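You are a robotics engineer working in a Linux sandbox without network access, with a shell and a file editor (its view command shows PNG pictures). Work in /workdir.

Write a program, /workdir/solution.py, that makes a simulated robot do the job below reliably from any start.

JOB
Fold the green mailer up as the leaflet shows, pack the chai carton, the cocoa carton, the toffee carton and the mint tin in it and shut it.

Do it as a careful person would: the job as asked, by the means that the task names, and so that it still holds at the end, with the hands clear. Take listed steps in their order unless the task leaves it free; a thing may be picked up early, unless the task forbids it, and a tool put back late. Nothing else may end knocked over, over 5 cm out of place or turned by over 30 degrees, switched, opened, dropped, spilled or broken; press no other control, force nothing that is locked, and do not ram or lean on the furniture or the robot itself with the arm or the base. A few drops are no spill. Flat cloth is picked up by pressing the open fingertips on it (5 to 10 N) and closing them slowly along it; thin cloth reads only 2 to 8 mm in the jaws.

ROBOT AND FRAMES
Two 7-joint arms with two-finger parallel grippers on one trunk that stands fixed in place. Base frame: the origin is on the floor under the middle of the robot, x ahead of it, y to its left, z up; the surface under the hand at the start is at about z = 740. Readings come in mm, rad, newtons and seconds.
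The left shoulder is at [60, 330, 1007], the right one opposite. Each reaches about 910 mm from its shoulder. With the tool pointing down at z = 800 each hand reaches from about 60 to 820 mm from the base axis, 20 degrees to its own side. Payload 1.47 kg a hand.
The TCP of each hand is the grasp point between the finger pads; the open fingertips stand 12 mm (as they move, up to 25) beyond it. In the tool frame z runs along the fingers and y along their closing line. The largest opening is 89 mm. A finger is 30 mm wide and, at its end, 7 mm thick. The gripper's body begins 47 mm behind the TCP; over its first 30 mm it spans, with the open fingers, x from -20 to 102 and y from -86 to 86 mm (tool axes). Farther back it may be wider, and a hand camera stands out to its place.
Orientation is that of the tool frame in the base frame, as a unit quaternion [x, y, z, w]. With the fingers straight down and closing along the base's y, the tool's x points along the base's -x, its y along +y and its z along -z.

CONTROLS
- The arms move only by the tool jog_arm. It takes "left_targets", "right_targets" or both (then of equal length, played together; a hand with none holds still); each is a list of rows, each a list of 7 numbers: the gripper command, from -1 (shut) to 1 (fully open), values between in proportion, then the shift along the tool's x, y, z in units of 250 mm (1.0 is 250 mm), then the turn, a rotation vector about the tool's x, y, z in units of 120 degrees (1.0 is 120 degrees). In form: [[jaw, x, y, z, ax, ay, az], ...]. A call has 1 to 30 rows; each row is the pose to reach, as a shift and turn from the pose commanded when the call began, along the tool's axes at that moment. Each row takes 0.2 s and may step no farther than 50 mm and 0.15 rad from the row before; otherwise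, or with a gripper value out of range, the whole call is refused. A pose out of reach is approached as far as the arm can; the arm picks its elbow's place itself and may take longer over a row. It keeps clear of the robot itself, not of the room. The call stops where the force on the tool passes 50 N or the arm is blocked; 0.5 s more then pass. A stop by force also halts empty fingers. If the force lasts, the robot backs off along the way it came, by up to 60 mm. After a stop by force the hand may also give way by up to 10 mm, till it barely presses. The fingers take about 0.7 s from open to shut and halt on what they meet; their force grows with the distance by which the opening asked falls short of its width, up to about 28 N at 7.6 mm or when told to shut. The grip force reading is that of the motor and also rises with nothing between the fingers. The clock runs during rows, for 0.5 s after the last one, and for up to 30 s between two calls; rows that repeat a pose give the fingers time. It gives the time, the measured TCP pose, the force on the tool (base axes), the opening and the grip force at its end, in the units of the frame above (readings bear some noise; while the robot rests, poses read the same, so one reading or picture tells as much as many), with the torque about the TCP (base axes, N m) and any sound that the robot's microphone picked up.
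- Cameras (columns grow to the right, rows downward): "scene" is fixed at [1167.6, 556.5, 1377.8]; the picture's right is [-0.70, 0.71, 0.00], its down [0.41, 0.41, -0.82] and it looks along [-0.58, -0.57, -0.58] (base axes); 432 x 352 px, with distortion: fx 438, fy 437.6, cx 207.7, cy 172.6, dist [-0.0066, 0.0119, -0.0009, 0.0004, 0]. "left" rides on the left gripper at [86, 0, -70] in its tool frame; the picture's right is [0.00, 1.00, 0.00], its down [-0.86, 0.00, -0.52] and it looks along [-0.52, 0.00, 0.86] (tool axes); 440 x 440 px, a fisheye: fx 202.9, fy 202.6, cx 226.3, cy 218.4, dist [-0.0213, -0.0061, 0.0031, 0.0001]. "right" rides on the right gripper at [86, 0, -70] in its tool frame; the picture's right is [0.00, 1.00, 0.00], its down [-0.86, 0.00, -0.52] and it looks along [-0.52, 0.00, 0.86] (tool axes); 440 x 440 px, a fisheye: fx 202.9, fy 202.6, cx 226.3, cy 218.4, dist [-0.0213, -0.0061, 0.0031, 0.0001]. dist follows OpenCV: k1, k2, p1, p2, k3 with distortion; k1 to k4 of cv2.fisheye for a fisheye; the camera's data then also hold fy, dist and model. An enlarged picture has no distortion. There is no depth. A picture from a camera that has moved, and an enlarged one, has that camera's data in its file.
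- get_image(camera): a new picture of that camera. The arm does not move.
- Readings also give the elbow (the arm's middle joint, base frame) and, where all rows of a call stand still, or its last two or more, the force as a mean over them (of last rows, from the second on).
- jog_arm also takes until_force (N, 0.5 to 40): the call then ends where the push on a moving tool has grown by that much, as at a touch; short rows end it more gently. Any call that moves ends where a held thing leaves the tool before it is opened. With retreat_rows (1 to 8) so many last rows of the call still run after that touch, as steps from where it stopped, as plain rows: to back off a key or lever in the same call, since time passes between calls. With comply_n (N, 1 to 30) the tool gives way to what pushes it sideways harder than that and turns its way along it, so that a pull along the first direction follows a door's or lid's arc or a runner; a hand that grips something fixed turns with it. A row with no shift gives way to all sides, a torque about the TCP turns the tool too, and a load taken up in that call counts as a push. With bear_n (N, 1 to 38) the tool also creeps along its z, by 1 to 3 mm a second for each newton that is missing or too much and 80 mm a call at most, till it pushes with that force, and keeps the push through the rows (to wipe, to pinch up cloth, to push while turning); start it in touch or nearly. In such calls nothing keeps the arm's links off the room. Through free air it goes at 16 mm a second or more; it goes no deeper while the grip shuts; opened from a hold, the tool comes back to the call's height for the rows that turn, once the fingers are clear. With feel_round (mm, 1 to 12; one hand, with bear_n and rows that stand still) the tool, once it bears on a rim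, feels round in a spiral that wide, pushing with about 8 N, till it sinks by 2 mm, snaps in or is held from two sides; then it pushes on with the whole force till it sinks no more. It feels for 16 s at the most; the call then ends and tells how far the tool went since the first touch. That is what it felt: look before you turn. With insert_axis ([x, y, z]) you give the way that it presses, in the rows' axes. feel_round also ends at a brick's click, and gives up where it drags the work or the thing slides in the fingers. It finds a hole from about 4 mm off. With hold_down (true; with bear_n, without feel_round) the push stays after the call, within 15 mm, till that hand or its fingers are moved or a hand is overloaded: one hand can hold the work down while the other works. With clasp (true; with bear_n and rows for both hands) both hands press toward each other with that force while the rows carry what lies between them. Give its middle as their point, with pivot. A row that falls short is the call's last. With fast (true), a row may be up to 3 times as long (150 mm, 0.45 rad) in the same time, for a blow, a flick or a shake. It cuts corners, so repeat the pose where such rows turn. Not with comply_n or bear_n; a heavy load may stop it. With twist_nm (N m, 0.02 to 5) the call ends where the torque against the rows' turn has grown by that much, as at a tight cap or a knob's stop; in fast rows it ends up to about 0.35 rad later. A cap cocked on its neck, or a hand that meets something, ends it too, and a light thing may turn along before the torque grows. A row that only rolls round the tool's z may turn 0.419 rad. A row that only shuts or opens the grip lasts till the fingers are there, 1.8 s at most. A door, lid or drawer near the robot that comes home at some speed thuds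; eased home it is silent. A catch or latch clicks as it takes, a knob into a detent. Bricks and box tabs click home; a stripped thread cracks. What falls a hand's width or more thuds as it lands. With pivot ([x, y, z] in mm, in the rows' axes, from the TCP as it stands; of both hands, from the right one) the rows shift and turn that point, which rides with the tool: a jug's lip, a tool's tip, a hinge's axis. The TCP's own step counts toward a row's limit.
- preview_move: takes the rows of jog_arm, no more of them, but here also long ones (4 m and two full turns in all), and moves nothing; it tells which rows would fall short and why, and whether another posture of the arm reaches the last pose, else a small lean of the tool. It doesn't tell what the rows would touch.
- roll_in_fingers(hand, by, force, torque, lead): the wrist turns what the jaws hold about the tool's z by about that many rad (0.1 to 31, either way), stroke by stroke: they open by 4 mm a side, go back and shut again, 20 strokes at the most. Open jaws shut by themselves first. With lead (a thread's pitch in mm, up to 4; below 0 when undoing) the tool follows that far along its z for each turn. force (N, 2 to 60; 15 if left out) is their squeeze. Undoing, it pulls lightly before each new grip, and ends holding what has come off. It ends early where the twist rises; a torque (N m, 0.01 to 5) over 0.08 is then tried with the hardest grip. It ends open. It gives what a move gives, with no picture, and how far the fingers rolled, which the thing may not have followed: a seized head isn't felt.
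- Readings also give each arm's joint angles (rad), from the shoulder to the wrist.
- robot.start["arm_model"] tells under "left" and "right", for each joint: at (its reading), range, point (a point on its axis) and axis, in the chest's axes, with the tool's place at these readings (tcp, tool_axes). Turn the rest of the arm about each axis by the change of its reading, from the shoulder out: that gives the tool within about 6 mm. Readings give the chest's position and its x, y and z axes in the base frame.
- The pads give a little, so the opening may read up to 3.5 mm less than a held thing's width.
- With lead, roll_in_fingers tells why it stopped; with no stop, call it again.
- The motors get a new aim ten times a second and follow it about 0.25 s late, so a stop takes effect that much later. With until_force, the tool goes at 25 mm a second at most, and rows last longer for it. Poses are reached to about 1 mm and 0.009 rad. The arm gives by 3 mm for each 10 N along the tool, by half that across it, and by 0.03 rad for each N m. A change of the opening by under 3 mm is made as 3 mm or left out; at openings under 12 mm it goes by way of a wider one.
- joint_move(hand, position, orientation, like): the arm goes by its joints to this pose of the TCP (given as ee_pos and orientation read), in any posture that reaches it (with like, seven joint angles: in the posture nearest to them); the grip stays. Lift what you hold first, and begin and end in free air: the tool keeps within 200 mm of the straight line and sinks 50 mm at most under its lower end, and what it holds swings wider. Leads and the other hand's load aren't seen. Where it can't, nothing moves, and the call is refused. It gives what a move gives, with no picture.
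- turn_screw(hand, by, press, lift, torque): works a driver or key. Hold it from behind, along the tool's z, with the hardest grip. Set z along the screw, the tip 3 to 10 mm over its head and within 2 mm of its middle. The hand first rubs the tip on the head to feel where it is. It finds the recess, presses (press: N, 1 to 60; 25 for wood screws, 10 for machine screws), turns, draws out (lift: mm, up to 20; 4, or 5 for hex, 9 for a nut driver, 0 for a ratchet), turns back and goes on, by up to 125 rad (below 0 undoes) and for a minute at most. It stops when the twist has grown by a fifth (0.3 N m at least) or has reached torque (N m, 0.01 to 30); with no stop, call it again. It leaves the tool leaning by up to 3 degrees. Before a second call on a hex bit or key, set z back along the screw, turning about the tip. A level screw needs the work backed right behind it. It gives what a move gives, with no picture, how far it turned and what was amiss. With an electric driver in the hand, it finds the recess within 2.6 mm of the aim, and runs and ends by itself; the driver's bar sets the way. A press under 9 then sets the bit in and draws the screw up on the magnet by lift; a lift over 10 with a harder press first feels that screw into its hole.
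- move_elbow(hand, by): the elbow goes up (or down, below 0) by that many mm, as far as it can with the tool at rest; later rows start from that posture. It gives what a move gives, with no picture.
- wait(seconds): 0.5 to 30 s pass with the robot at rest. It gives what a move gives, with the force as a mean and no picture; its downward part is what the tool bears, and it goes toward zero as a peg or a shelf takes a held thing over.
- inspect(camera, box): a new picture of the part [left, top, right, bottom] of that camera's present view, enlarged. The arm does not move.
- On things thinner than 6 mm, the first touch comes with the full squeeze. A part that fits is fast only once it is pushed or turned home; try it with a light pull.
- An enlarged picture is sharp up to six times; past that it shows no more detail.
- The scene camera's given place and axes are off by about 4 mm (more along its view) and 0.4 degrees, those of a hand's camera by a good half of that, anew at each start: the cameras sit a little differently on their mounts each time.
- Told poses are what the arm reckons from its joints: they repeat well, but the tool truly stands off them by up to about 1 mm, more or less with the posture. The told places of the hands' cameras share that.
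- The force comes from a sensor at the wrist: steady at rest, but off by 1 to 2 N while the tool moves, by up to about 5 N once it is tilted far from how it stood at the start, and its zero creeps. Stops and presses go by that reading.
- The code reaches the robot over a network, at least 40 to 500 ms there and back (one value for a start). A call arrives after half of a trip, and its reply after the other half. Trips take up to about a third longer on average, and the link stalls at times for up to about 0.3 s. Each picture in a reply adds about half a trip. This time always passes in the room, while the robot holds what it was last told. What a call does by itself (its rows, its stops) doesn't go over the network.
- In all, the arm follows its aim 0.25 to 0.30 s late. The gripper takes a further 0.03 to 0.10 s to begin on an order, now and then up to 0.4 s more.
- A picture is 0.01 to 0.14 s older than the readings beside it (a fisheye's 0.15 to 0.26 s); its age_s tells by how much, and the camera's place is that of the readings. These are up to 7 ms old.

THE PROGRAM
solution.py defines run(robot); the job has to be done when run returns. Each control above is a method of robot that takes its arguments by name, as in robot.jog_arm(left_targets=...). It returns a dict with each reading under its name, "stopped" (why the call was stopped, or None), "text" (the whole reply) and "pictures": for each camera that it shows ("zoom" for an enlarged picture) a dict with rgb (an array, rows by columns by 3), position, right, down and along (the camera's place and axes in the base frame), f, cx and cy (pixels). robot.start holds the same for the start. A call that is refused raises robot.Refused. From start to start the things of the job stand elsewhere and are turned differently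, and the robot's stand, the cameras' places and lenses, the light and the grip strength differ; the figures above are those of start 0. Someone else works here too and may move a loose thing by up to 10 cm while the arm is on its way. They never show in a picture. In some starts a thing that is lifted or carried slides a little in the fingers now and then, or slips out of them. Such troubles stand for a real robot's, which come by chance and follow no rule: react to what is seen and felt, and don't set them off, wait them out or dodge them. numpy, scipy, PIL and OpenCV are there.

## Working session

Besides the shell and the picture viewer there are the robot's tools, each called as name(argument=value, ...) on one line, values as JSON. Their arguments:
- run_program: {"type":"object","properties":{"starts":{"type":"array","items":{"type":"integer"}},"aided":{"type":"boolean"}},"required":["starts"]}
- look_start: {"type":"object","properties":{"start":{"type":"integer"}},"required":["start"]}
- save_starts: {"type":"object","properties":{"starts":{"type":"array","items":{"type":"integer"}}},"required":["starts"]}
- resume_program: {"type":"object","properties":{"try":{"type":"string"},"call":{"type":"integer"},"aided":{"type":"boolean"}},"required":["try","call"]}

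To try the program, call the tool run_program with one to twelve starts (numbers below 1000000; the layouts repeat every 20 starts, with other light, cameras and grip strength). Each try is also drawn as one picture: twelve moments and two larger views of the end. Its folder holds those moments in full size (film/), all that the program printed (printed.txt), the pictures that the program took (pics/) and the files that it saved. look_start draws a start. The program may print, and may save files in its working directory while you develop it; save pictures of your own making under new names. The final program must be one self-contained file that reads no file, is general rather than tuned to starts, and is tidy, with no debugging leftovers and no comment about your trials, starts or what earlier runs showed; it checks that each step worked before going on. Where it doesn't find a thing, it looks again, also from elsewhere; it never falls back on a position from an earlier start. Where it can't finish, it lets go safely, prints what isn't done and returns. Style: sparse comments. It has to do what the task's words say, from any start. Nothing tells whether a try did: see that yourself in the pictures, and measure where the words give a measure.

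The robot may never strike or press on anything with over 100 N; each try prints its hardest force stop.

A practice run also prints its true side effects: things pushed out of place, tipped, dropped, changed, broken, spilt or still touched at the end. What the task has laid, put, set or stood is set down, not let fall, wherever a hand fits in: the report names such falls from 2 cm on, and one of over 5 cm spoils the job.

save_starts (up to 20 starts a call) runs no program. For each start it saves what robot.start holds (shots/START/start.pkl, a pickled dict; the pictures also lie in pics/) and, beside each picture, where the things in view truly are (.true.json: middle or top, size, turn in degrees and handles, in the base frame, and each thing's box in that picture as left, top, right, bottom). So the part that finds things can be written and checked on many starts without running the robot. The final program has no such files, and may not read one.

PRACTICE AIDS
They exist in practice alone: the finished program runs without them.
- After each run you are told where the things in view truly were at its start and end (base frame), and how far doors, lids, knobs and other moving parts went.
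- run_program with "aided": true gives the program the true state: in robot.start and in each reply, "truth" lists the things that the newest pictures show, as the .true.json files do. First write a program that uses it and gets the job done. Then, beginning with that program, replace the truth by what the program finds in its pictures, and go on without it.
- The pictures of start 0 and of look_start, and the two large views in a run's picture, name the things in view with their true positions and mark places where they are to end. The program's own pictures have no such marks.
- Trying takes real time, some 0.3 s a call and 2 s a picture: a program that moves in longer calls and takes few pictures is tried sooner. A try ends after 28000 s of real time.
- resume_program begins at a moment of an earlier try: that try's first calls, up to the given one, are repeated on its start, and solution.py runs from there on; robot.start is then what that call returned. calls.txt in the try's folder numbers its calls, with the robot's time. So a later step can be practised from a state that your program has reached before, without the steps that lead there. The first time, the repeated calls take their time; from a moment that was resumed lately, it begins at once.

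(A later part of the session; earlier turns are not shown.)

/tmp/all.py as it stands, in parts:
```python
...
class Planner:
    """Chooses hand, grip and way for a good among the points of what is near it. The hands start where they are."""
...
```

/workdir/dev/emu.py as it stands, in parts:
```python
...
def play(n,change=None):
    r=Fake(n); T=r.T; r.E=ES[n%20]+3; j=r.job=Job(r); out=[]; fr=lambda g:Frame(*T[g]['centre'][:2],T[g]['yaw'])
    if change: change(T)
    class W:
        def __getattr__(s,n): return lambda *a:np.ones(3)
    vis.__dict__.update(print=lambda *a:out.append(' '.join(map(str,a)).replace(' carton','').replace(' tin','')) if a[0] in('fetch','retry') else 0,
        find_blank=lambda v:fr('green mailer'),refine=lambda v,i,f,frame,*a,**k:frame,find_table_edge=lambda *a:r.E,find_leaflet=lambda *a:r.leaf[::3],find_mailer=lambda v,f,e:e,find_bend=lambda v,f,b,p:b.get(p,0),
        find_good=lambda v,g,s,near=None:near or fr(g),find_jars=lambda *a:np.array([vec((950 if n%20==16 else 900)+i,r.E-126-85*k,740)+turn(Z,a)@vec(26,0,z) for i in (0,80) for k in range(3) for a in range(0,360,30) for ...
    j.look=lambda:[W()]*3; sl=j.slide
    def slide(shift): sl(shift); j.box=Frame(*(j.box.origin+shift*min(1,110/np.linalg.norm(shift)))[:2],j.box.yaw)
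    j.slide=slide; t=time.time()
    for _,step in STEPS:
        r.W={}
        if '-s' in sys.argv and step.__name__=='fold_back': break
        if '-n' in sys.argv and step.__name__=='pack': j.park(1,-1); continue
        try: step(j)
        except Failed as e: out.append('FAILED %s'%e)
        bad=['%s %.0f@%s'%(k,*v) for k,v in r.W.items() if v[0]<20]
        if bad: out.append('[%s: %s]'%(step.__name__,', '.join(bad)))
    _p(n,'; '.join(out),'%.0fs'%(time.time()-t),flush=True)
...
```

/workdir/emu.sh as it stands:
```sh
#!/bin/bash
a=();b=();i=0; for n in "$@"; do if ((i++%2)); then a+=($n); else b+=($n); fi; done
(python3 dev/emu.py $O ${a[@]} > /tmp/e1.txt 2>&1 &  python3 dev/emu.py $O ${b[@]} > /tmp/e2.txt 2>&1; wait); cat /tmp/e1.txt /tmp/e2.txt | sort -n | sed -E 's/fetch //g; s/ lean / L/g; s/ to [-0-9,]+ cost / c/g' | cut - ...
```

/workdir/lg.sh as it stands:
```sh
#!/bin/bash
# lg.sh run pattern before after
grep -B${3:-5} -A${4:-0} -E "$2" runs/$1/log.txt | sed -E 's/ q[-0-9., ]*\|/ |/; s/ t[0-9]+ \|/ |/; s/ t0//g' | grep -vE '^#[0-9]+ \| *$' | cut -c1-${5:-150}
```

run_program(starts=[200,230,328,333,305,332,316,319], aided=true)

```text
start 200: the program ran to its end; ended at 751 s after 436 calls; force stops 0; side effects: none; picture: runs/040_start200/film.png
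truly, at the start (base frame, mm): green mailer middle [598.0, 99.0, 741.0], turned -169.0 degrees; chai carton middle [819.0, 47.0, 751.0], turned -152.0 degrees; green mailer inside top [599.0, 95.0, 743.0], turned -169.0 degrees; cocoa carton middle [753.0, -141.0, 750.0], turned -87.0 degrees; toffee carton middle [818.0, -46.0, 750.0], turned 98.0 degrees; mint tin middle [873.0, -157.0, 749.0], turned -69.0 degrees; green mailer right front ear middle [478.0, 157.0, 741.0], turned to -0.0 degrees (shut 90.0, open 0.0); green mailer right wall top middle [451.0, 71.0, 741.0], turned to -0.0 degrees (shut 90.0, open 0.0); green mailer right outer wall middle [483.0, 77.0, 741.0], turned to -0.0 degrees (shut 90.0, open 0.0); green mailer right inner wall middle [420.0, 65.0, 741.0], turned to -0.0 degrees (shut 90.0, open 0.0); leaflet middle [571.0, -339.0, 873.0], turned -180.0 degrees; green mailer front wall middle [583.0, 178.0, 741.0], turned to 0.0 degrees (shut 90.0, open 0.0); green mailer right back ear middle [507.0, 1.0, 741.0], turned to 0.0 degrees (shut 90.0, open 0.0); green mailer right lid wing middle [532.0, -76.0, 741.0], turned to 0.0 degrees (shut 90.0, open 0.0); green mailer back wall middle [613.0, 20.0, 741.0], turned to -0.0 degrees (shut 90.0, open 0.0); green mailer tuck flap middle [642.0, -131.0, 741.0], turned to -0.0 degrees (shut 90.0, open 0.0)
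truly, at the end (base frame, mm): green mailer middle [472.0, 113.0, 741.0], turned 90.0 degrees; leaflet middle [571.0, -339.0, 873.0], turned -180.0 degrees; green mailer right wall top middle [473.0, 199.0, 799.0], turned to 91.6 degrees (shut 90.0, open 0.0); green mailer right front ear middle [503.0, 198.0, 769.0], turned to 89.4 degrees (shut 90.0, open 0.0); green mailer right outer wall middle [473.0, 202.0, 771.0], turned to 89.5 degrees (shut 90.0, open 0.0); green mailer right lid wing middle [473.0, 189.0, 778.0], turned to 92.3 degrees (shut 90.0, open 0.0); green mailer lid middle [472.0, 113.0, 799.0], turned to 89.8 degrees (shut 90.0, open 0.0); green mailer tuck flap middle [521.0, 113.0, 772.0], turned to 89.8 degrees (shut 90.0, open 0.0); green mailer front wall middle [524.0, 113.0, 770.0], turned to 89.2 degrees (shut 90.0, open 0.0); green mailer back wall middle [422.0, 114.0, 771.0], turned to 91.1 degrees (shut 90.0, open 0.0); green mailer left wall top middle [472.0, 28.0, 800.0], turned to 87.3 degrees (shut 90.0, open 0.0); green mailer left lid wing middle [471.0, 38.0, 778.0], turned to 93.6 degrees (shut 90.0, open 0.0); green mailer left inner wall middle [472.0, 32.0, 772.0], turned to 92.0 degrees (shut 90.0, open 0.0); green mailer left outer wall middle [472.0, 25.0, 771.0], turned to 89.5 degrees (shut 90.0, open 0.0)
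truly, parts that move: green mailer right front ear turns from 90 (shut) to 0 (open) degrees: -0 at the start, -27.8 to 159.5 on the way, 89.4 at the end; green mailer right wall top turns from 90 (shut) to 0 (open) degrees: -0 at the start, -1.1 to 99.4 on the way, 91.6 at the end; green mailer right outer wall turns from 90 (shut) to 0 (open) degrees: -0 at the start, -3.9 to 90.5 on the way, 89.5 at the end; green mailer right inner wall turns from 90 (shut) to 0 (open) degrees: -0 at the start, -0.8 to 109.5 on the way, 87.6 at the end; green mailer front wall turns from 90 (shut) to 0 (open) degrees: 0 at the start, 0 to 148.5 on the way, 89.2 at the end; green mailer right back ear turns from 90 (shut) to 0 (open) degrees: 0 at the start, -1 to 155 on the way, 89.7 at the end; green mailer right lid wing turns from 90 (shut) to 0 (open) degrees: 0 at the start, 0 to 162.7 on the way, 92.3 at the end; green mailer back wall turns from 90 (shut) to 0 (open) degrees: -0 at the start, -0 to 136.5 on the way, 91.1 at the end

start 230: the program ran to its end; ended at 867 s after 472 calls; force stops 0; side effects: none; picture: runs/040_start230/film.png
truly, at the start (base frame, mm): green mailer middle [629.0, 87.0, 741.0], turned 48.0 degrees; chai carton middle [878.0, 187.0, 751.0], turned 166.0 degrees; green mailer inside top [626.0, 90.0, 743.0], turned 48.0 degrees; cocoa carton middle [823.0, -1.0, 750.0], turned 124.0 degrees; toffee carton middle [803.0, -198.0, 750.0], turned 148.0 degrees; mint tin middle [747.0, -95.0, 749.0], turned -2.0 degrees; green mailer left lid wing middle [445.0, 122.0, 741.0], turned to 0.0 degrees (shut 90.0, open 0.0); green mailer tuck flap middle [455.0, 245.0, 741.0], turned to -0.0 degrees (shut 90.0, open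 0.0); green mailer lid middle [511.0, 195.0, 741.0], turned to -0.0 degrees (shut 90.0, open 0.0); green mailer left back ear middle [498.0, 61.0, 741.0], turned to 0.0 degrees (shut 90.0, open 0.0); green mailer back wall middle [569.0, 142.0, 741.0], turned to -0.0 degrees (shut 90.0, open 0.0); green mailer right lid wing middle [577.0, 267.0, 741.0], turned to 0.0 degrees (shut 90.0, open 0.0); leaflet middle [530.0, -344.0, 873.0], turned -179.0 degrees; green mailer left outer wall middle [550.0, 0.0, 741.0], turned to -0.0 degrees (shut 90.0, open 0.0); green mailer right back ear middle [643.0, 220.0, 741.0], turned to 0.0 degrees (shut 90.0, open 0.0); green mailer left wall top middle [528.0, -24.0, 741.0], turned to -0.0 degrees (shut 90.0, open 0.0)
truly, at the end (base frame, mm): green mailer middle [470.0, 110.0, 741.0], turned 89.0 degrees; green mailer right wall top middle [472.0, 196.0, 800.0], turned to 87.9 degrees (shut 90.0, open 0.0); leaflet middle [530.0, -344.0, 873.0], turned -179.0 degrees; green mailer right front ear middle [502.0, 195.0, 769.0], turned to 89.4 degrees (shut 90.0, open 0.0); green mailer right outer wall middle [472.0, 199.0, 771.0], turned to 89.5 degrees (shut 90.0, open 0.0); green mailer right lid wing middle [472.0, 186.0, 778.0], turned to 94.6 degrees (shut 90.0, open 0.0); green mailer right inner wall middle [472.0, 192.0, 772.0], turned to 91.4 degrees (shut 90.0, open 0.0); green mailer lid middle [470.0, 110.0, 799.0], turned to 89.7 degrees (shut 90.0, open 0.0); green mailer tuck flap middle [519.0, 109.0, 773.0], turned to 89.9 degrees (shut 90.0, open 0.0); green mailer front wall middle [522.0, 109.0, 770.0], turned to 89.3 degrees (shut 90.0, open 0.0); green mailer back wall middle [419.0, 112.0, 771.0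], turned to 91.1 degrees (shut 90.0, open 0.0); green mailer left wall top middle [468.0, 25.0, 800.0], turned to 87.5 degrees (shut 90.0, open 0.0); green mailer left lid wing middle [468.0, 35.0, 778.0], turned to 93.1 degrees (shut 90.0, open 0.0); green mailer left inner wall middle [468.0, 29.0, 772.0], turned to 91.8 degrees (shut 90.0, open 0.0); green mailer left outer wall middle [468.0, 22.0, 771.0], turned to 89.5 degrees (shut 90.0, open 0.0)
truly, parts that move: green mailer left lid wing turns from 90 (shut) to 0 (open) degrees: 0 at the start, 0 to 161.4 on the way, 93.1 at the end; green mailer tuck flap turns from 90 (shut) to 0 (open) degrees: -0 at the start, -0.5 to 122.8 on the way, 89.9 at the end; green mailer lid turns from 90 (shut) to 0 (open) degrees: -0 at the start, -1 to 89.8 on the way, 89.7 at the end; green mailer left back ear turns from 90 (shut) to 0 (open) degrees: 0 at the start, -1.2 to 156.1 on the way, 89.5 at the end; green mailer back wall turns from 90 (shut) to 0 (open) degrees: -0 at the start, -0.1 to 136.8 on the way, 91.1 at the end; green mailer right lid wing turns from 90 (shut) to 0 (open) degrees: 0 at the start, 0 to 164.1 on the way, 94.6 at the end; green mailer left outer wall turns from 90 (shut) to 0 (open) degrees: -0 at the start, -0 to 90.5 on the way, 89.5 at the end; green mailer right back ear turns from 90 (shut) to 0 (open) degrees: 0 at the start, -1.4 to 155.6 on the way, 89.5 at the end

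start 328: the program ran to its end; ended at 745 s after 448 calls; force stops 0; side effects: none; picture: runs/040_start328/film.png
truly, at the start (base frame, mm): green mailer middle [487.0, -59.0, 741.0], turned -179.0 degrees; chai carton middle [711.0, -154.0, 751.0], turned 68.0 degrees; green mailer inside top [488.0, -63.0, 743.0], turned -179.0 degrees; cocoa carton middle [888.0, -259.0, 750.0], turned 91.0 degrees; toffee carton middle [725.0, -269.0, 750.0], turned 114.0 degrees; mint tin middle [810.0, -225.0, 749.0], turned -132.0 degrees; leaflet middle [573.0, -448.0, 873.0], turned -180.0 degrees; green mailer tuck flap middle [492.0, -293.0, 741.0], turned to -0.0 degrees (shut 90.0, open 0.0); green mailer right lid wing middle [393.0, -220.0, 741.0], turned to 0.0 degrees (shut 90.0, open 0.0); green mailer right front ear middle [378.0, 18.0, 741.0], turned to -0.0 degrees (shut 90.0, open 0.0); green mailer lid middle [491.0, -218.0, 741.0], turned to -0.0 degrees (shut 90.0, open 0.0); green mailer front wall middle [486.0, 22.0, 741.0], turned to 0.0 degrees (shut 90.0, open 0.0); green mailer right outer wall middle [370.0, -61.0, 741.0], turned to -0.0 degrees (shut 90.0, open 0.0); green mailer right wall top middle [338.0, -62.0, 741.0], turned to -0.0 degrees (shut 90.0, open 0.0); green mailer right back ear middle [382.0, -140.0, 741.0], turned to 0.0 degrees (shut 90.0, open 0.0); green mailer right inner wall middle [306.0, -62.0, 741.0], turned to -0.0 degrees (shut 90.0, open 0.0)
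truly, at the end (base frame, mm): green mailer middle [487.0, 14.0, 741.0], turned 90.0 degrees; green mailer right wall top middle [487.0, 100.0, 800.0], turned to 89.2 degrees (shut 90.0, open 0.0); leaflet middle [573.0, -448.0, 873.0], turned -180.0 degrees; green mailer right front ear middle [517.0, 99.0, 769.0], turned to 89.4 degrees (shut 90.0, open 0.0); green mailer right outer wall middle [487.0, 103.0, 771.0], turned to 89.5 degrees (shut 90.0, open 0.0); green mailer right lid wing middle [486.0, 90.0, 776.0], turned to 94.4 degrees (shut 90.0, open 0.0); green mailer lid middle [487.0, 14.0, 797.0], turned to 91.4 degrees (shut 90.0, open 0.0); green mailer front wall middle [539.0, 14.0, 770.0], turned to 89.3 degrees (shut 90.0, open 0.0); green mailer tuck flap middle [536.0, 14.0, 770.0], turned to 88.1 degrees (shut 90.0, open 0.0); green mailer back wall middle [436.0, 14.0, 771.0], turned to 91.2 degrees (shut 90.0, open 0.0); green mailer left wall top middle [487.0, -71.0, 800.0], turned to 88.4 degrees (shut 90.0, open 0.0); green mailer left inner wall middle [487.0, -67.0, 772.0], turned to 90.9 degrees (shut 90.0, open 0.0); green mailer left outer wall middle [487.0, -74.0, 771.0], turned to 89.5 degrees (shut 90.0, open 0.0)
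truly, parts that move: green mailer tuck flap turns from 90 (shut) to 0 (open) degrees: -0 at the start, -0.9 to 123 on the way, 88.1 at the end; green mailer right lid wing turns from 90 (shut) to 0 (open) degrees: 0 at the start, 0 to 163.9 on the way, 94.4 at the end; green mailer right front ear turns from 90 (shut) to 0 (open) degrees: -0 at the start, -27.8 to 161.6 on the way, 89.4 at the end; green mailer lid turns from 90 (shut) to 0 (open) degrees: -0 at the start, -0.6 to 91.5 on the way, 91.4 at the end; green mailer front wall turns from 90 (shut) to 0 (open) degrees: 0 at the start, -0.4 to 148.4 on the way, 89.3 at the end; green mailer right outer wall turns from 90 (shut) to 0 (open) degrees: -0 at the start, -4.6 to 90.5 on the way, 89.5 at the end; green mailer right wall top turns from 90 (shut) to 0 (open) degrees: -0 at the start, -1.5 to 99.3 on the way, 89.2 at the end; green mailer right back ear turns from 90 (shut) to 0 (open) degrees: 0 at the start, -0.9 to 157.7 on the way, 90 at the end

start 333: the program ran to its end; ended at 697 s after 434 calls; force stops 0; side effects: none; picture: runs/040_start333/film.png
truly, at the start (base frame, mm): green mailer middle [500.0, 158.0, 741.0], turned -178.0 degrees; chai carton middle [818.0, 135.0, 751.0], turned -131.0 degrees; green mailer inside top [500.0, 154.0, 743.0], turned -178.0 degrees; cocoa carton middle [672.0, -167.0, 750.0], turned -156.0 degrees; toffee carton middle [842.0, -145.0, 750.0], turned -173.0 degrees; mint tin middle [718.0, 16.0, 749.0], turned 24.0 degrees; leaflet middle [597.0, -337.0, 873.0], turned 177.0 degrees; green mailer front wall middle [497.0, 238.0, 741.0], turned to -0.0 degrees (shut 90.0, open 0.0); green mailer left front ear middle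 [604.0, 242.0, 741.0], turned to -0.0 degrees (shut 90.0, open 0.0); green mailer right front ear middle [389.0, 233.0, 741.0], turned to -0.0 degrees (shut 90.0, open 0.0); green mailer tuck flap middle [510.0, -76.0, 741.0], turned to -0.0 degrees (shut 90.0, open 0.0); green mailer left outer wall middle [617.0, 163.0, 741.0], turned to -0.0 degrees (shut 90.0, open 0.0); green mailer right outer wall middle [383.0, 153.0, 741.0], turned to -0.0 degrees (shut 90.0, open 0.0); green mailer left wall top middle [650.0, 165.0, 741.0], turned to -0.0 degrees (shut 90.0, open 0.0); green mailer right wall top middle [350.0, 152.0, 741.0], turned to -0.0 degrees (shut 90.0, open 0.0); green mailer back wall middle [503.0, 78.0, 741.0], turned to -0.0 degrees (shut 90.0, open 0.0)
truly, at the end (base frame, mm): green mailer middle [473.0, 115.0, 741.0], turned 88.0 degrees; leaflet middle [597.0, -337.0, 873.0], turned 177.0 degrees; green mailer right wall top middle [475.0, 200.0, 799.0], turned to 90.6 degrees (shut 90.0, open 0.0); green mailer right front ear middle [504.0, 199.0, 769.0], turned to 89.4 degrees (shut 90.0, open 0.0); green mailer right outer wall middle [475.0, 203.0, 771.0], turned to 89.5 degrees (shut 90.0, open 0.0); green mailer right lid wing middle [474.0, 191.0, 777.0], turned to 92.9 degrees (shut 90.0, open 0.0); green mailer lid middle [472.0, 115.0, 798.0], turned to 90.8 degrees (shut 90.0, open 0.0); green mailer front wall middle [524.0, 113.0, 770.0], turned to 89.3 degrees (shut 90.0, open 0.0); green mailer tuck flap middle [521.0, 113.0, 771.0], turned to 88.8 degrees (shut 90.0, open 0.0); green mailer back wall middle [422.0, 116.0, 771.0], turned to 91.1 degrees (shut 90.0, open 0.0); green mailer left wall top middle [470.0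, 30.0, 800.0], turned to 87.3 degrees (shut 90.0, open 0.0); green mailer left lid wing middle [470.0, 40.0, 777.0], turned to 95.3 degrees (shut 90.0, open 0.0); green mailer left inner wall middle [470.0, 33.0, 772.0], turned to 92.0 degrees (shut 90.0, open 0.0); green mailer left outer wall middle [470.0, 26.0, 771.0], turned to 89.5 degrees (shut 90.0, open 0.0)
truly, parts that move: green mailer front wall turns from 90 (shut) to 0 (open) degrees: -0 at the start, -0 to 148.6 on the way, 89.3 at the end; green mailer left front ear turns from 90 (shut) to 0 (open) degrees: -0 at the start, -27.8 to 154.7 on the way, 89.4 at the end; green mailer right front ear turns from 90 (shut) to 0 (open) degrees: -0 at the start, -27.8 to 160.5 on the way, 89.4 at the end; green mailer tuck flap turns from 90 (shut) to 0 (open) degrees: -0 at the start, -0 to 123.3 on the way, 88.8 at the end; green mailer left outer wall turns from 90 (shut) to 0 (open) degrees: -0 at the start, -0 to 90.5 on the way, 89.5 at the end; green mailer right outer wall turns from 90 (shut) to 0 (open) degrees: -0 at the start, -4 to 90.5 on the way, 89.5 at the end; green mailer left wall top turns from 90 (shut) to 0 (open) degrees: -0 at the start, -0 to 95.3 on the way, 87.3 at the end; green mailer right wall top turns from 90 (shut) to 0 (open) degrees: -0 at the start, -1.2 to 99.3 on the way, 90.6 at the end

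start 305: the program ran to its end; ended at 724 s after 441 calls; force stops 0; side effects: none; picture: runs/040_start305/film.png
truly, at the start (base frame, mm): green mailer middle [476.0, 83.0, 741.0], turned 175.0 degrees; chai carton middle [761.0, -144.0, 751.0], turned -167.0 degrees; green mailer inside top [475.0, 79.0, 743.0], turned 175.0 degrees; cocoa carton middle [780.0, 99.0, 750.0], turned -168.0 degrees; toffee carton middle [676.0, -38.0, 750.0], turned 179.0 degrees; mint tin middle [890.0, -154.0, 749.0], turned -101.0 degrees; leaflet middle [510.0, -322.0, 873.0], turned -180.0 degrees; green mailer left front ear middle [590.0, 152.0, 741.0], turned to -0.0 degrees (shut 90.0, open 0.0); green mailer front wall middle [483.0, 163.0, 741.0], turned to 0.0 degrees (shut 90.0, open 0.0); green mailer left outer wall middle [593.0, 72.0, 741.0], turned to -0.0 degrees (shut 90.0, open 0.0); green mailer tuck flap middle [454.0, -151.0, 741.0], turned to -0.0 degrees (shut 90.0, open 0.0); green mailer left wall top middle [625.0, 69.0, 741.0], turned to -0.0 degrees (shut 90.0, open 0.0); green mailer left inner wall middle [656.0, 66.0, 741.0], turned to -0.0 degrees (shut 90.0, open 0.0); green mailer left lid wing middle [559.0, -85.0, 741.0], turned to 0.0 degrees (shut 90.0, open 0.0); green mailer right front ear middle [376.0, 171.0, 741.0], turned to -0.0 degrees (shut 90.0, open 0.0); green mailer lid middle [461.0, -76.0, 741.0], turned to -0.0 degrees (shut 90.0, open 0.0)
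truly, at the end (base frame, mm): green mailer middle [474.0, 115.0, 741.0], turned 89.0 degrees; green mailer right wall top middle [475.0, 200.0, 799.0], turned to 91.4 degrees (shut 90.0, open 0.0); green mailer right front ear middle [504.0, 199.0, 769.0], turned to 89.4 degrees (shut 90.0, open 0.0); leaflet middle [510.0, -322.0, 873.0], turned -180.0 degrees; green mailer right outer wall middle [475.0, 203.0, 771.0], turned to 89.5 degrees (shut 90.0, open 0.0); green mailer right lid wing middle [474.0, 190.0, 777.0], turned to 95.6 degrees (shut 90.0, open 0.0); green mailer lid middle [473.0, 115.0, 798.0], turned to 91.1 degrees (shut 90.0, open 0.0); green mailer front wall middle [525.0, 114.0, 770.0], turned to 89.3 degrees (shut 90.0, open 0.0); green mailer tuck flap middle [522.0, 114.0, 770.0], turned to 88.5 degrees (shut 90.0, open 0.0); green mailer back wall middle [423.0, 116.0, 771.0], turned to 91.1 degrees (shut 90.0, open 0.0); green mailer left wall top middle [472.0, 29.0, 800.0], turned to 87.8 degrees (shut 90.0, open 0.0); green mailer left inner wall middle [472.0, 33.0, 772.0], turned to 91.5 degrees (shut 90.0, open 0.0); green mailer left outer wall middle [472.0, 26.0, 771.0], turned to 89.5 degrees (shut 90.0, open 0.0)
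truly, parts that move: green mailer left front ear turns from 90 (shut) to 0 (open) degrees: -0 at the start, -27.8 to 156.3 on the way, 89.4 at the end; green mailer front wall turns from 90 (shut) to 0 (open) degrees: 0 at the start, 0 to 148.5 on the way, 89.3 at the end; green mailer left outer wall turns from 90 (shut) to 0 (open) degrees: -0 at the start, -0 to 90.5 on the way, 89.5 at the end; green mailer tuck flap turns from 90 (shut) to 0 (open) degrees: -0 at the start, -0 to 123.6 on the way, 88.5 at the end; green mailer left wall top turns from 90 (shut) to 0 (open) degrees: -0 at the start, -0 to 94.3 on the way, 87.8 at the end; green mailer left inner wall turns from 90 (shut) to 0 (open) degrees: -0 at the start, -0 to 109.7 on the way, 91.5 at the end; green mailer left lid wing turns from 90 (shut) to 0 (open) degrees: 0 at the start, 0 to 165.4 on the way, 94.9 at the end; green mailer right front ear turns from 90 (shut) to 0 (open) degrees: -0 at the start, -27.8 to 161.3 on the way, 89.4 at the end

start 332: the program ran to its end; ended at 785 s after 461 calls; force stops 0; side effects: none; picture: runs/040_start332/film.png
truly, at the start (base frame, mm): green mailer middle [610.0, 74.0, 741.0], turned 67.0 degrees; chai carton middle [813.0, 168.0, 751.0], turned 165.0 degrees; green mailer inside top [606.0, 75.0, 743.0], turned 67.0 degrees; cocoa carton middle [811.0, 38.0, 750.0], turned 162.0 degrees; toffee carton middle [776.0, -57.0, 750.0], turned 162.0 degrees; mint tin middle [743.0, -146.0, 749.0], turned -93.0 degrees; green mailer right lid wing middle [502.0, 227.0, 741.0], turned to 0.0 degrees (shut 90.0, open 0.0); green mailer lid middle [463.0, 137.0, 741.0], turned to -0.0 degrees (shut 90.0, open 0.0);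 green mailer right back ear middle [580.0, 204.0, 741.0], turned to 0.0 degrees (shut 90.0, open 0.0); green mailer back wall middle [536.0, 106.0, 741.0], turned to -0.0 degrees (shut 90.0, open 0.0); green mailer tuck flap middle [394.0, 167.0, 741.0], turned to -0.0 degrees (shut 90.0, open 0.0); green mailer left lid wing middle [424.0, 47.0, 741.0], turned to 0.0 degrees (shut 90.0, open 0.0); green mailer right outer wall middle [656.0, 182.0, 741.0], turned to -0.0 degrees (shut 90.0, open 0.0); green mailer right wall top middle [669.0, 211.0, 741.0], turned to -0.0 degrees (shut 90.0, open 0.0); leaflet middle [579.0, -322.0, 873.0], turned -178.0 degrees; green mailer left back ear middle [495.0, 7.0, 741.0], turned to 0.0 degrees (shut 90.0, open 0.0)
truly, at the end (base frame, mm): green mailer middle [473.0, 113.0, 741.0], turned 89.0 degrees; leaflet middle [579.0, -322.0, 873.0], turned -178.0 degrees; green mailer right wall top middle [474.0, 198.0, 799.0], turned to 92.8 degrees (shut 90.0, open 0.0); green mailer right front ear middle [503.0, 198.0, 769.0], turned to 89.4 degrees (shut 90.0, open 0.0); green mailer right outer wall middle [474.0, 201.0, 771.0], turned to 89.5 degrees (shut 90.0, open 0.0); green mailer right lid wing middle [473.0, 189.0, 777.0], turned to 92.7 degrees (shut 90.0, open 0.0); green mailer right inner wall middle [474.0, 194.0, 771.0], turned to 86.5 degrees (shut 90.0, open 0.0); green mailer lid middle [472.0, 113.0, 798.0], turned to 90.9 degrees (shut 90.0, open 0.0); green mailer front wall middle [525.0, 112.0, 770.0], turned to 89.2 degrees (shut 90.0, open 0.0); green mailer tuck flap middle [522.0, 112.0, 770.0], turned to 88.7 degrees (shut 90.0, open 0.0); green mailer back wall middle [422.0, 113.0, 771.0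], turned to 91.2 degrees (shut 90.0, open 0.0); green mailer left wall top middle [472.0, 28.0, 800.0], turned to 87.3 degrees (shut 90.0, open 0.0); green mailer left inner wall middle [472.0, 31.0, 772.0], turned to 91.9 degrees (shut 90.0, open 0.0); green mailer left outer wall middle [472.0, 24.0, 771.0], turned to 89.5 degrees (shut 90.0, open 0.0)
truly, parts that move: green mailer right lid wing turns from 90 (shut) to 0 (open) degrees: 0 at the start, 0 to 161.9 on the way, 92.7 at the end; green mailer lid turns from 90 (shut) to 0 (open) degrees: -0 at the start, -1 to 90.9 on the way, 90.9 at the end; green mailer right back ear turns from 90 (shut) to 0 (open) degrees: 0 at the start, -0.9 to 156.6 on the way, 89.6 at the end; green mailer back wall turns from 90 (shut) to 0 (open) degrees: -0 at the start, -0.2 to 136.5 on the way, 91.2 at the end; green mailer tuck flap turns from 90 (shut) to 0 (open) degrees: -0 at the start, -0.6 to 122.7 on the way, 88.7 at the end; green mailer left lid wing turns from 90 (shut) to 0 (open) degrees: 0 at the start, 0 to 162.9 on the way, 93.5 at the end; green mailer right outer wall turns from 90 (shut) to 0 (open) degrees: -0 at the start, -4 to 90.5 on the way, 89.5 at the end; green mailer right wall top turns from 90 (shut) to 0 (open) degrees: -0 at the start, -1.2 to 99.3 on the way, 92.8 at the end

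start 316: the program ran to its end; ended at 966 s after 517 calls; force stops 0; side effects: none; picture: runs/040_start316/film.png
truly, at the start (base frame, mm): green mailer middle [623.0, 38.0, 741.0], turned 101.0 degrees; chai carton middle [850.0, 76.0, 751.0], turned 135.0 degrees; green mailer inside top [619.0, 37.0, 743.0], turned 101.0 degrees; cocoa carton middle [792.0, -52.0, 750.0], turned -126.0 degrees; toffee carton middle [923.0, 232.0, 750.0], turned -65.0 degrees; mint tin middle [860.0, -184.0, 749.0], turned 154.0 degrees; leaflet middle [588.0, -276.0, 873.0], turned 177.0 degrees; green mailer left lid wing middle [485.0, -89.0, 741.0], turned to 0.0 degrees (shut 90.0, open 0.0); green mailer left back ear middle [566.0, -83.0, 741.0], turned to 0.0 degrees (shut 90.0, open 0.0); green mailer tuck flap middle [392.0, -7.0, 741.0], turned to -0.0 degrees (shut 90.0, open 0.0); green mailer lid middle [466.0, 7.0, 741.0], turned to -0.0 degrees (shut 90.0, open 0.0); green mailer back wall middle [543.0, 22.0, 741.0], turned to -0.0 degrees (shut 90.0, open 0.0); green mailer left inner wall middle [657.0, -140.0, 741.0], turned to -0.0 degrees (shut 90.0, open 0.0); green mailer left wall top middle [651.0, -109.0, 741.0], turned to -0.0 degrees (shut 90.0, open 0.0); green mailer left outer wall middle [645.0, -78.0, 741.0], turned to -0.0 degrees (shut 90.0, open 0.0); green mailer right lid wing middle [447.0, 103.0, 741.0], turned to 0.0 degrees (shut 90.0, open 0.0)
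truly, at the end (base frame, mm): green mailer middle [507.0, 113.0, 741.0], turned 130.0 degrees; chai carton middle [503.0, 146.0, 766.0], turned 40.0 degrees; green mailer inside top [504.0, 111.0, 743.0], turned 130.0 degrees; cocoa carton middle [529.0, 93.0, 773.0], turned -139.0 degrees; mint tin middle [471.0, 121.0, 752.0], turned -140.0 degrees; leaflet middle [588.0, -276.0, 873.0], turned 177.0 degrees; green mailer right lid wing middle [436.0, 151.0, 850.0], turned to 95.4 degrees (shut 90.0, open 0.0); green mailer right wall top middle [452.0, 178.0, 799.0], turned to 92.6 degrees (shut 90.0, open 0.0); green mailer tuck flap middle [487.0, 96.0, 907.0], turned to 72.4 degrees (shut 90.0, open 0.0); green mailer right outer wall middle [450.0, 181.0, 771.0], turned to 89.5 degrees (shut 90.0, open 0.0); green mailer front wall middle [547.0, 147.0, 770.0], turned to 89.1 degrees (shut 90.0, open 0.0); green mailer right inner wall middle [455.0, 175.0, 771.0], turned to 86.7 degrees (shut 90.0, open 0.0); green mailer lid middle [468.0, 81.0, 849.0], turned to -0.5 degrees (shut 90.0, open 0.0); green mailer left lid wing middle [533.0, 36.0, 850.0], turned to 93.7 degrees (shut 90.0, open 0.0); green mailer left wall top middle [562.0, 48.0, 800.0], turned to 86.3 degrees (shut 90.0, open 0.0); green mailer left front ear middle [584.0, 67.0, 769.0], turned to 89.4 degrees (shut 90.0, open 0.0)
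truly, parts that move: green mailer left lid wing turns from 90 (shut) to 0 (open) degrees: 0 at the start, 0 to 163.3 on the way, 93.7 at the end; green mailer left back ear turns from 90 (shut) to 0 (open) degrees: 0 at the start, -1.3 to 156 on the way, 89.5 at the end; green mailer tuck flap turns from 90 (shut) to 0 (open) degrees: -0 at the start, -0 to 126.4 on the way, 72.4 at the end; green mailer lid turns from 90 (shut) to 0 (open) degrees: -0 at the start, -9.8 to 8.9 on the way, -0.5 at the end; green mailer back wall turns from 90 (shut) to 0 (open) degrees: -0 at the start, -0.2 to 136.3 on the way, 90.7 at the end; green mailer left inner wall turns from 90 (shut) to 0 (open) degrees: -0 at the start, -0 to 111.3 on the way, 92.9 at the end; green mailer left wall top turns from 90 (shut) to 0 (open) degrees: -0 at the start, -0 to 93.4 on the way, 86.3 at the end; green mailer left outer wall turns from 90 (shut) to 0 (open) degrees: -0 at the start, -0 to 90.5 on the way, 89.5 at the end

start 319: the program ran to its end; ended at 577 s after 362 calls; force stops 0; side effects: none; picture: runs/040_start319/film.png
truly, at the start (base frame, mm): green mailer middle [504.0, 48.0, 741.0], turned 147.0 degrees; chai carton middle [766.0, 135.0, 751.0], turned -157.0 degrees; green mailer inside top [502.0, 44.0, 743.0], turned 147.0 degrees; cocoa carton middle [679.0, 159.0, 750.0], turned -88.0 degrees; toffee carton middle [785.0, -103.0, 750.0], turned 154.0 degrees; mint tin middle [814.0, 41.0, 749.0], turned -12.0 degrees; green mailer lid middle [418.0, -87.0, 741.0], turned to -0.0 degrees (shut 90.0, open 0.0); leaflet middle [528.0, -313.0, 873.0], turned -176.0 degrees; green mailer left lid wing middle [501.0, -140.0, 741.0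], turned to 0.0 degrees (shut 90.0, open 0.0); green mailer tuck flap middle [378.0, -150.0, 741.0], turned to -0.0 degrees (shut 90.0, open 0.0); green mailer back wall middle [461.0, -20.0, 741.0], turned to -0.0 degrees (shut 90.0, open 0.0); green mailer left back ear middle [552.0, -77.0, 741.0], turned to 0.0 degrees (shut 90.0, open 0.0); green mailer right lid wing middle [335.0, -34.0, 741.0], turned to 0.0 degrees (shut 90.0, open 0.0); green mailer right front ear middle [456.0, 172.0, 741.0], turned to -0.0 degrees (shut 90.0, open 0.0); green mailer right inner wall middle [351.0, 145.0, 741.0], turned to -0.0 degrees (shut 90.0, open 0.0); green mailer right wall top middle [378.0, 128.0, 741.0], turned to -0.0 degrees (shut 90.0, open 0.0)
truly, at the end (base frame, mm): green mailer middle [472.0, 118.0, 741.0], turned 90.0 degrees; chai carton middle [473.0, 144.0, 772.0], turned -179.0 degrees; green mailer inside top [468.0, 118.0, 743.0], turned 90.0 degrees; cocoa carton middle [473.0, 86.0, 773.0], turned 0.0 degrees; toffee carton middle [473.0, 90.0, 753.0], turned -180.0 degrees; mint tin middle [473.0, 143.0, 752.0], turned -180.0 degrees; green mailer tuck flap middle [444.0, 117.0, 908.0], turned to 70.9 degrees (shut 90.0, open 0.0); green mailer left lid wing middle [421.0, 19.0, 850.0], turned to 0.3 degrees (shut 90.0, open 0.0); green mailer left wall top middle [472.0, 32.0, 800.0], turned to 89.7 degrees (shut 90.0, open 0.0); green mailer left front ear middle [501.0, 33.0, 769.0], turned to 89.4 degrees (shut 90.0, open 0.0); green mailer lid middle [420.0, 117.0, 849.0], turned to -0.7 degrees (shut 90.0, open 0.0); green mailer left inner wall middle [472.0, 36.0, 771.0], turned to 89.6 degrees (shut 90.0, open 0.0); green mailer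 left outer wall middle [472.0, 29.0, 771.0], turned to 89.5 degrees (shut 90.0, open 0.0); green mailer front wall middle [524.0, 118.0, 770.0], turned to 89.6 degrees (shut 90.0, open 0.0); green mailer right lid wing middle [441.0, 193.0, 850.0], turned to 94.2 degrees (shut 90.0, open 0.0); green mailer back wall middle [421.0, 117.0, 771.0], turned to 90.3 degrees (shut 90.0, open 0.0)
truly, parts that move: green mailer lid turns from 90 (shut) to 0 (open) degrees: -0 at the start, -0.7 to 1.7 on the way, -0.7 at the end; green mailer left lid wing turns from 90 (shut) to 0 (open) degrees: 0 at the start, 0 to 0.3 on the way, 0.3 at the end; green mailer tuck flap turns from 90 (shut) to 0 (open) degrees: -0 at the start, -0 to 123.2 on the way, 70.9 at the end; green mailer back wall turns from 90 (shut) to 0 (open) degrees: -0 at the start, -0.1 to 136.3 on the way, 90.3 at the end; green mailer left back ear turns from 90 (shut) to 0 (open) degrees: 0 at the start, -1.3 to 155 on the way, 89.5 at the end; green mailer right lid wing turns from 90 (shut) to 0 (open) degrees: 0 at the start, 0 to 164.3 on the way, 94.2 at the end; green mailer right front ear turns from 90 (shut) to 0 (open) degrees: -0 at the start, -28 to 161.9 on the way, 89.4 at the end; green mailer right inner wall turns from 90 (shut) to 0 (open) degrees: -0 at the start, -1 to 105.5 on the way, 85 at the end
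```

```bash
cd /workdir && cp -r src dev/src_040; ./lg.sh 040_start319 'FAILED' 7 0 150; echo ======; ./lg.sh 040_start316 'STEP fold_flaps' 0 62 135 | grep -vE '^#[0-9]+ \|[LR] [-0-9,]+ o[0-9]+( F[-01,]+)? \| *$' | head -50
```

```text
#351 |L 51,47,99 o12 F2,0,1 | rlw=164  
#353 |L 186,18,101 o70 | rlw=94  
  SEE #357 box 472,116,90 s0.35 err 0.2,-2.0,0.3 gap 1.0 2.0s
  BEND ('wing', 1) 80
#358 |L 240,-110,269 o89 |   
FAILED Traceback (most recent call last):
======
STEP fold_flaps #392 t682
  SEE #398 box 447,134,86 s0.36 err -0.1,0.0,-0.2 gap 9.7 1.5s
#399 |R -85,-22,37 o10 F-0,1,-0 | chai 30,-14,28 -4 t34   
#400 |L 190,50,220 o60 F-2,0,-2 | mint 31,21,12 176   
#401 |L 66,51,192 o60 F1,-0,-1 T-8,35,17 | tf=33  
#402 |L 60,49,190 o0 F7,0,2 T-4,38,12 |R -89,-23,37 o10 F-8,1,2 T6,-28,78 | M -3,1,4 88 t2 mint 25,25,15 178 t2 toff -29,-2,15 178 t2 c
#403 |L 61,26,143 o0 F9,-1,-0 T23,76,-15 |R -90,-23,37 o10 F-10,1,1 T2,-31,74 | tf=126  
#404 |L 60,26,143 o0 F7,-1,-2 T21,74,-16 | lid=-1  
#405 |L 148,-11,182 o24 F-3,0,-3 T17,43,-13 |R -85,-22,37 o10 F-0,1,0 | M 1,-1,2 86 mint 29,22,12 176 toff -25,-4,13 176 chai 28,-15,28
  SEE #409 box 448,134,86 s0.38 err -0.2,-1.4,-0.3 gap 1.0 1.9s
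  BEND ('tuck', 0) 110
#410 |L 106,109,99 o50 F-1,1,-3 T-17,25,15 |   
#411 |L 70,43,100 o51 F1,0,-3 T-3,26,11 |R F-2,-0,-0 | lid=2 rlw=119  
#412 |L 51,47,100 o11 F1,1,-2 T-1,18,6 |R -85,-22,37 o10 F-2,-1,-0 | lwt=88 lid=-0 rlw=166  
#414 |L 187,17,102 o70 F-1,1,-2 |R -84,-21,37 o10 | rlw=96  
  SEE #418 box 448,133,84 s0.43 err 0.3,-2.5,-1.6 gap 1.8 1.7s
  BEND ('wing', 1) 65
#419 |L 283,-107,269 o88 F-1,0,-2 | chai 30,-15,27 -4 t31   
#421 |L 126,-47,108 o30 F-1,-2,-1 T30,-19,-10 |   
#422 |L 125,-47,108 o30 F-2,-1,-1 T27,-23,-13 |   
  SEE #425 box 450,134,85 s0.25 err 1.8,-1.2,-0.5 gap 2.3 2.2s
#426 |L 84,-30,49 o25 F-0,-4,22 T4,-34,-13 |   
#429 |L 85,-29,48 o25 F0,-3,20 T7,-35,-10 |R -70,44,100 o50 F-2,1,1 T-11,-7,-21 | M -10,-22,2 101 mint 12,8,12 -169 toff -34,-32,13 -16
#430 |R -51,47,100 o13 F-1,1,-0 | M -11,-25,2 104 mint 10,6,12 -166 toff -35,-36,13 -166 chai 20,-32,27 14 t30 coco -38,-37,33 -165 llw
#432 |L 84,-29,48 o25 F-1,-3,20 T12,-28,-7 |R -186,18,102 o70 | M -13,-36,1 111 mint 3,-4,12 -159 toff -35,-51,13 -159 chai 18,-40,27 2
  SEE #436 box 486,118,111 s0.36 err 1.3,0.4,-0.3 gap 47.0 2.4s
  BEND ('wing', -1) 5
#438 |L 94,-34,47 o25 F3,-3,20 T-5,-33,-15 |R -74,44,99 o52 F-4,2,-0 | M 0,2,7 111 t4 mint 30,24,16 -159 t4 toff -25,-2,21 -159 t4 chai
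#439 |L 96,-35,47 o25 F5,-4,19 T-7,-36,-14 |R -59,47,101 o24 F-11,6,4 | M 4,5,10 108 t5 mint 34,27,17 -162 t5 toff -22,3,24 -162 t5 cha
#440 |L 96,-35,47 o25 F5,-5,19 T-8,-38,-12 |R -58,47,101 o24 F-10,5,3 |   
#441 |L 91,-35,47 o26 F-3,-6,17 T-0,-35,-7 |R -186,18,102 o70 | M -9,-20,4 125 t2 mint 15,9,14 -145 t2 toff -33,-29,17 -145 t2 chai 24,
  SEE #445 box 507,119,124 s0.41 err 0.3,1.7,-0.6 gap 25.0 1.5s
  BEND ('wing', -1) 45
#446 |L 92,-36,47 o26 F-4,-4,16 T-5,-32,-8 |R -106,111,100 o50 F-1,0,-0 | toff -27,-2,15 -145 t1 coco -29,-3,35 -144 t1   
#447 |L 93,-36,47 o26 F-2,-2,18 T-4,-29,-15 |R -71,44,100 o50 F-2,0,-1 | M -1,2,4 125 t2 mint 28,25,14 -145 t2 chai 28,-15,28 34 t29 ll
#448 |R -52,47,100 o12 F-2,1,-0 | toff -25,-2,17 -145 t2 coco -29,-2,37 -144 t2 llw=163  
#450 |L 92,-36,47 o26 F-3,-2,17 T-6,-35,-9 |R -187,18,102 o70 | M 0,1,2 125 t1 toff -25,-2,14 -145 t1 coco -29,-2,34 -144 t1 llw=94 lid
  SEE #454 box 506,119,124 s0.49 err 0.2,0.8,-0.6 gap 1.1 1.7s
  BEND ('wing', -1) 130
#455 |L 155,-47,88 o30 F-2,1,-1 T3,-21,-13 | M -5,3,1 130 mint 22,28,12 -140 toff -30,-3,13 -140 chai 24,-13,26 40 t28 coco -34,-4,33 -
#456 |L 191,-224,269 o89 F-1,1,-2 |R -431,156,358 o87 |   
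END 506,119,124 s0.49 err -0.8,5.8,-5.6 E278 M -5,3,1 130 leaf 588,-276 mint 22,28,12 -140 toff -30,-3,13 -140 chai 24,-13,26 40 t28 co
STEP shut #458 t849
  SEE #463 box 507,113,130 s0.56 err -0.4,0.1,0.2 gap 8.1 2.1s
```

```bash
cd /workdir && ./lg.sh 040_start319 'FAILED' 0 22 150 | grep -E 'in (park|untwist|fold_flaps|repose)|Refused:' ; grep -E '^#(33[0-9]|34[0-9]|35[0-9]) .*\|L.* q[-0-9]' runs/040_start319/log.txt | sed -E 's/ t[0-9]+ / /; s/ \| .*//' | cut -c1-110;  grep -E '\|L 24[0-9],-1[01][0-9],269' runs/040_start305/log.txt | tail -2 | cut -c1-100; echo ======; ./lg.sh 040_start316 'STEP pack' 0 150 125 | grep -E 'stow|fetch|retry|SEE.*box| M |mint [-0-9]+,-?[0-9]{1,2},' | head -32
```

```text
  File "solution.py", line 1229, in fold_flaps
  File "solution.py", line 771, in park
  File "solution.py", line 210, in repose
#330 |L -30,-38,131 o80 q0.8,0.3,-0.3,1.8,0.2,1.1,0.4
#332 |L 239,-110,268 o86 q0.3,0.1,-0.6,1.8,0.5,1.2,-0.4
#333 |L 240,-110,267 o86 F1,-0,0 |R -125,-46,107 o30 F-0,-1,-0 q0.7,0.9,-0.4,1.0,0.5,1.7,0.3
#339 |L 189,50,220 o60 F1,-0,0 q0.3,-0.2,-0.7,2.3,0.7,1.4,-0.7
#340 |L 65,51,192 o60 F1,0,1 q0.5,-0.0,-0.8,2.5,1.1,1.4,-2.5
#342 |L 55,27,144 o3 F1,-1,4 T-4,-34,27 |R F1,1,0 q0.2,0.9,-0.6,1.9,1.4,2.3,-0.7
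#344 |L 148,-11,181 o24 F0,0,2 T-4,-18,-1 q0.1,0.8,-0.7,1.7,1.2,2.3,-1.5
#349 |L 106,111,99 o50 F1,0,0 q0.7,-0.5,-1.0,2.9,0.9,0.7,-2.3
#350 |L 70,44,100 o50 F3,0,1 q1.0,0.2,-1.2,2.5,1.2,1.3,-2.6
#353 |L 186,18,101 o70 q0.9,0.4,-1.3,2.3,1.0,1.4,-2.6
#358 |L 240,-110,269 o89 q1.0,0.6,-1.6,1.8,1.0,1.6,-0.7
#434 t712 |L 243,-108,269 o88 F0,-0,1 |R -436,-158,359 o89 q-0.6,0.1,0.4,1.8,0.4,1.2,-0.4 0.4,0.3,-0
#435 t714 |L 243,-108,269 o88 F-1,-0,-0 |R -436,-157,359 o89 q |   
======
  SEE #213 box 467,134,90 s0.52 err 0.1,0.2,-0.6 gap 1.6 2.1s
fetch mint tin
stow mint tin 1
#248 |L 26,-88,84 o36 F-1,-1,-1 T16,-15,-3 | mint 26,-90,90 -180   
  SEE #252 box 468,133,91 s0.28 err 1.2,-0.8,-0.1 gap 1.5 2.1s
#253 |L 27,1,81 o36 F-1,-1,-1 T15,-16,-2 | mint 27,-0,88 -179   
#254 |L 27,1,21 o36 F-1,-1,-2 T17,-19,-3 | mint 27,-0,27 -179   
#255 |L 27,0,7 o36 F-1,-1,-1 T18,-14,-1 | mint 27,-0,13 -179   
fetch toffee carton
#270 |L 89,-454,18 o82 F0,1,-2 T-32,-1,-11 | M 5,9,28 88 t20 mint 35,33,27 -180 t20   ['the left forearm leant on something, 
#271 |L 91,-453,17 o56 F0,1,-2 T-27,-3,-5 | M 4,7,19 89 t16 mint 34,31,22 180 t16 toff 92,-453,13 -65   
#272 |L 72,-235,50 o56 F0,1,-2 T-23,19,6 |R -460,-146,358 o86 | M 6,10,1 91 mint 35,33,12 -179 toff 72,-236,46 -125   
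stow toffee carton 1
  SEE #295 box 460,140,91 s0.15 err 2.0,0.9,0.3 gap 10.5 1.4s
#296 |L -26,1,84 o34 F-1,-1,-1 T17,-18,-3 | M -1,2,8 91 t7 mint 29,26,15 -179 t7 toff -27,-1,88 -179   
#297 |L -27,1,23 o34 F-1,-1,-1 T12,-17,-2 | M -1,2,1 91 mint 29,24,12 -179 toff -27,-1,27 -179   
#300 |L -27,1,31 o44 F-1,-1,-1 T17,-13,-3 | M -2,4,2 90 mint 28,26,12 -180 toff -28,2,13 -180   
fetch chai carton
stow chai carton 1
  SEE #337 box 457,136,90 s0.20 err 0.9,-0.6,0.0 gap 4.9 1.6s
#338 |L 29,1,86 o38 F-1,-1,-1 | M 1,1,7 90 t6 mint 31,25,15 -180 t6 toff -24,-0,19 180 t6 chai 30,-1,90 0   
#339 |L 29,1,43 o38 F-1,-1,-1 | M 1,1,4 90 t3 mint 31,25,13 -180 t3 toff -24,-1,15 180 t3 chai 30,-1,46 0   
#340 |L 29,0,30 o38 F-2,-1,-1 T17,-22,-2 | M 1,1,2 90 mint 31,24,12 -180 toff -24,-2,13 180 chai 30,-2,34 0   
#342 |L 30,1,50 o47 F-1,-1,-1 T16,-20,-3 | M 1,2,4 90 t3 mint 31,25,13 -180 t3 toff -24,-1,16 180 t3 chai 30,-0,35 0 t3   
#343 |L 30,-19,114 o80 F-1,-1,-1 T13,-17,-3 | M 1,2,1 90 mint 31,25,12 -180 toff -24,-1,13 180 chai 30,-9,29 0 t37   
fetch cocoa carton
stow cocoa carton -1
  SEE #380 box 455,137,90 s0.26 err 0.1,0.3,-0.2 gap 2.0 2.3s
#381 |R -31,1,83 o38 | M -0,1,6 90 t5 mint 30,24,15 180 t5 toff -25,-1,18 180 t5 chai 29,-8,35 0 t31 coco -30,-1,89 180   
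#382 |R -30,1,42 o38 | M -0,2,3 89 t1 mint 30,25,13 179 t1 toff -26,0,14 179 t1 chai 28,-9,31 -1 t35 coco -30,-1,47 180   
#383 |R -30,1,29 o38 | M -0,2,1 89 chai 28,-10,29 -1 t36 coco -29,-1,34 180   
#385 |R -30,1,50 o48 | M -3,8,2 86 mint 29,29,12 176 toff -28,7,13 176 chai 25,-6,29 -4 t35 coco -32,7,33 177   
```

```bash
cd /workdir && grep -E '^#(26[3-6]|27[0-2]) ' runs/040_start316/log.txt | sed -E 's/ t[0-9]+ / /; s/\| M.*\[/[/' | cut -c1-210; grep -E 'fetch toffee' -A8 runs/034_start136/log.txt | grep -E 'fetch| q[-0-9]' | cut -c1-130 | head -4; python3 - <<'E'
s=open('dev/emu.py').read()
s=s.replace("    j.slide=slide; t=time.time()","""    j.slide=slide; t=time.time()
    def fetching(s,a,b,old=Planner.__dict__.get('old') or Planner.fetching):
        Planner.old=old; c,w=old(s,a,b); out.append('f%d L%.0f c%.0f'%(w[0],np.degrees(np.arccos(-w[1][1][2,2])),c) if w else 'fNONE'); return c,w
    Planner.fetching=fetching""")
s=s.replace("if v[0]<20]","if v[0]<(8 if 'lim' in k or 'J4' in k else 20)]")
open('dev/emu.py','w').write(s)
E
./emu.sh $(seq 300 319) | cut -c1-200
```

```text
#263 |L 27,-39,129 o80 F-1,-1,-1 q0.3,0.2,0.1,2.0,0.0,1.1,0.3 |   
#264 |L 268,-118,269 o88 F-1,-1,-2 q-0.1,0.1,-0.2,1.8,0.5,1.3,-0.5 |   
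#265 |L 82,-414,45 o82 F1,1,-2 T-31,-1,-9 q0.6,1.3,-0.7,1.2,0.4,-0.0,0.5 |   
#266 q |   
#270 |L 89,-454,18 o82 F0,1,-2 T-32,-1,-11 q0.5,1.5,-0.8,0.8,0.4,0.1,0.6 ['the left forearm leant on something, up to 25 N']
#271 |L 91,-453,17 o56 F0,1,-2 T-27,-3,-5 q | M 4,7,19 89 t16 mint 34,31,22 180 t16 toff 92,-453,13 -65 t0   
#272 |L 72,-235,50 o56 F0,1,-2 T-23,19,6 |R -460,-146,358 o86 q-1.0,1.3,1.0,1.9,-1.2,0.0,-0.2 | M 6,10,1 91 t0 mint 35,33,12 -179 t0 toff 72,-236,46 -125 t0   
fetch toffee carton 1 lean 55 to 730,207 cost 64
#247 t502 |L 84,-415,46 o85 F1,-1,-0 q0.6,1.3,-0.7,1.2,0.2,-0.0,0.7 |   
#252 t508 |L 94,-455,17 o85 F1,-1,-1 q0.4,1.5,-0.7,0.8,0.2,0.1,0.7 | M 2,3,19 90 t14 mint 27,5,28 1 t14   ['the left forearm leant
#254 t513 |L 74,-262,51 o55 q-1.0,1.4,1.1,1.8,-1.3,0.1,-0.2 | M 2,3,1 91 t0 mint 27,3,12 1 t0 toff 75,-263,46 -125 t0   
300 f-1 L45 c23; f-1 L35 c29; f1 L45 c21; f-1 L15 c7 15s
301 f-1 L55 c25; f-1 L15 c8; f1 L45 c15 7s
302 f-1 L25 c8; f1 L25 c12; f-1 L55 c15 8s
303 f-1 L45 c18; f1 L15 c7; f-1 L15 c7 8s
304 f1 L25 c22; f-1 L25 c9; f1 L35 c12; f-1 L15 c6 7s
305 f-1 L45 c47; f-1 L0 c2; f-1 L15 c14; f1 L25 c8 17s
306 f-1 L15 c12; f1 L15 c2; f-1 L25 c11 10s
307 f-1 L0 c-2; f-1 L35 c25; f-1 L45 c42; f1 L45 c16 28s
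308 f-1 L25 c12; f-1 L45 c24 8s
309 f-1 L15 c3; f-1 L25 c10; f1 L45 c19; f-1 L25 c20 10s
310 f-1 L15 c10; f-1 L0 c2; f-1 L25 c8; f1 L35 c19; f-1 L65 c21; [pack: rtable 13@pick] 21s
311 f-1 L0 c3; f1 L55 c78; f1 L35 c19 14s
312 f-1 L15 c6; f-1 L25 c11; f1 L25 c9; f1 L35 c14 9s
313 f-1 L15 c7; f-1 L35 c15; f1 L35 c14 7s
314 f-1 L35 c13; f1 L35 c18; f-1 L25 c15; f1 L45 c16 13s
315 f-1 L15 c7; f-1 L35 c15 8s
316 f-1 L45 c68; f1 L55 c75; f1 L55 c16; f-1 L35 c14; [pack: rleaf 12@pick, rbox 17@set_down] 33s
317 f-1 L35 c22; f1 L25 c12 9s
318 f-1 L15 c5; f-1 L35 c13; f-1 L35 c16 8s
319 f1 L35 c15; f-1 L25 c9; f1 L15 c10 8s
```

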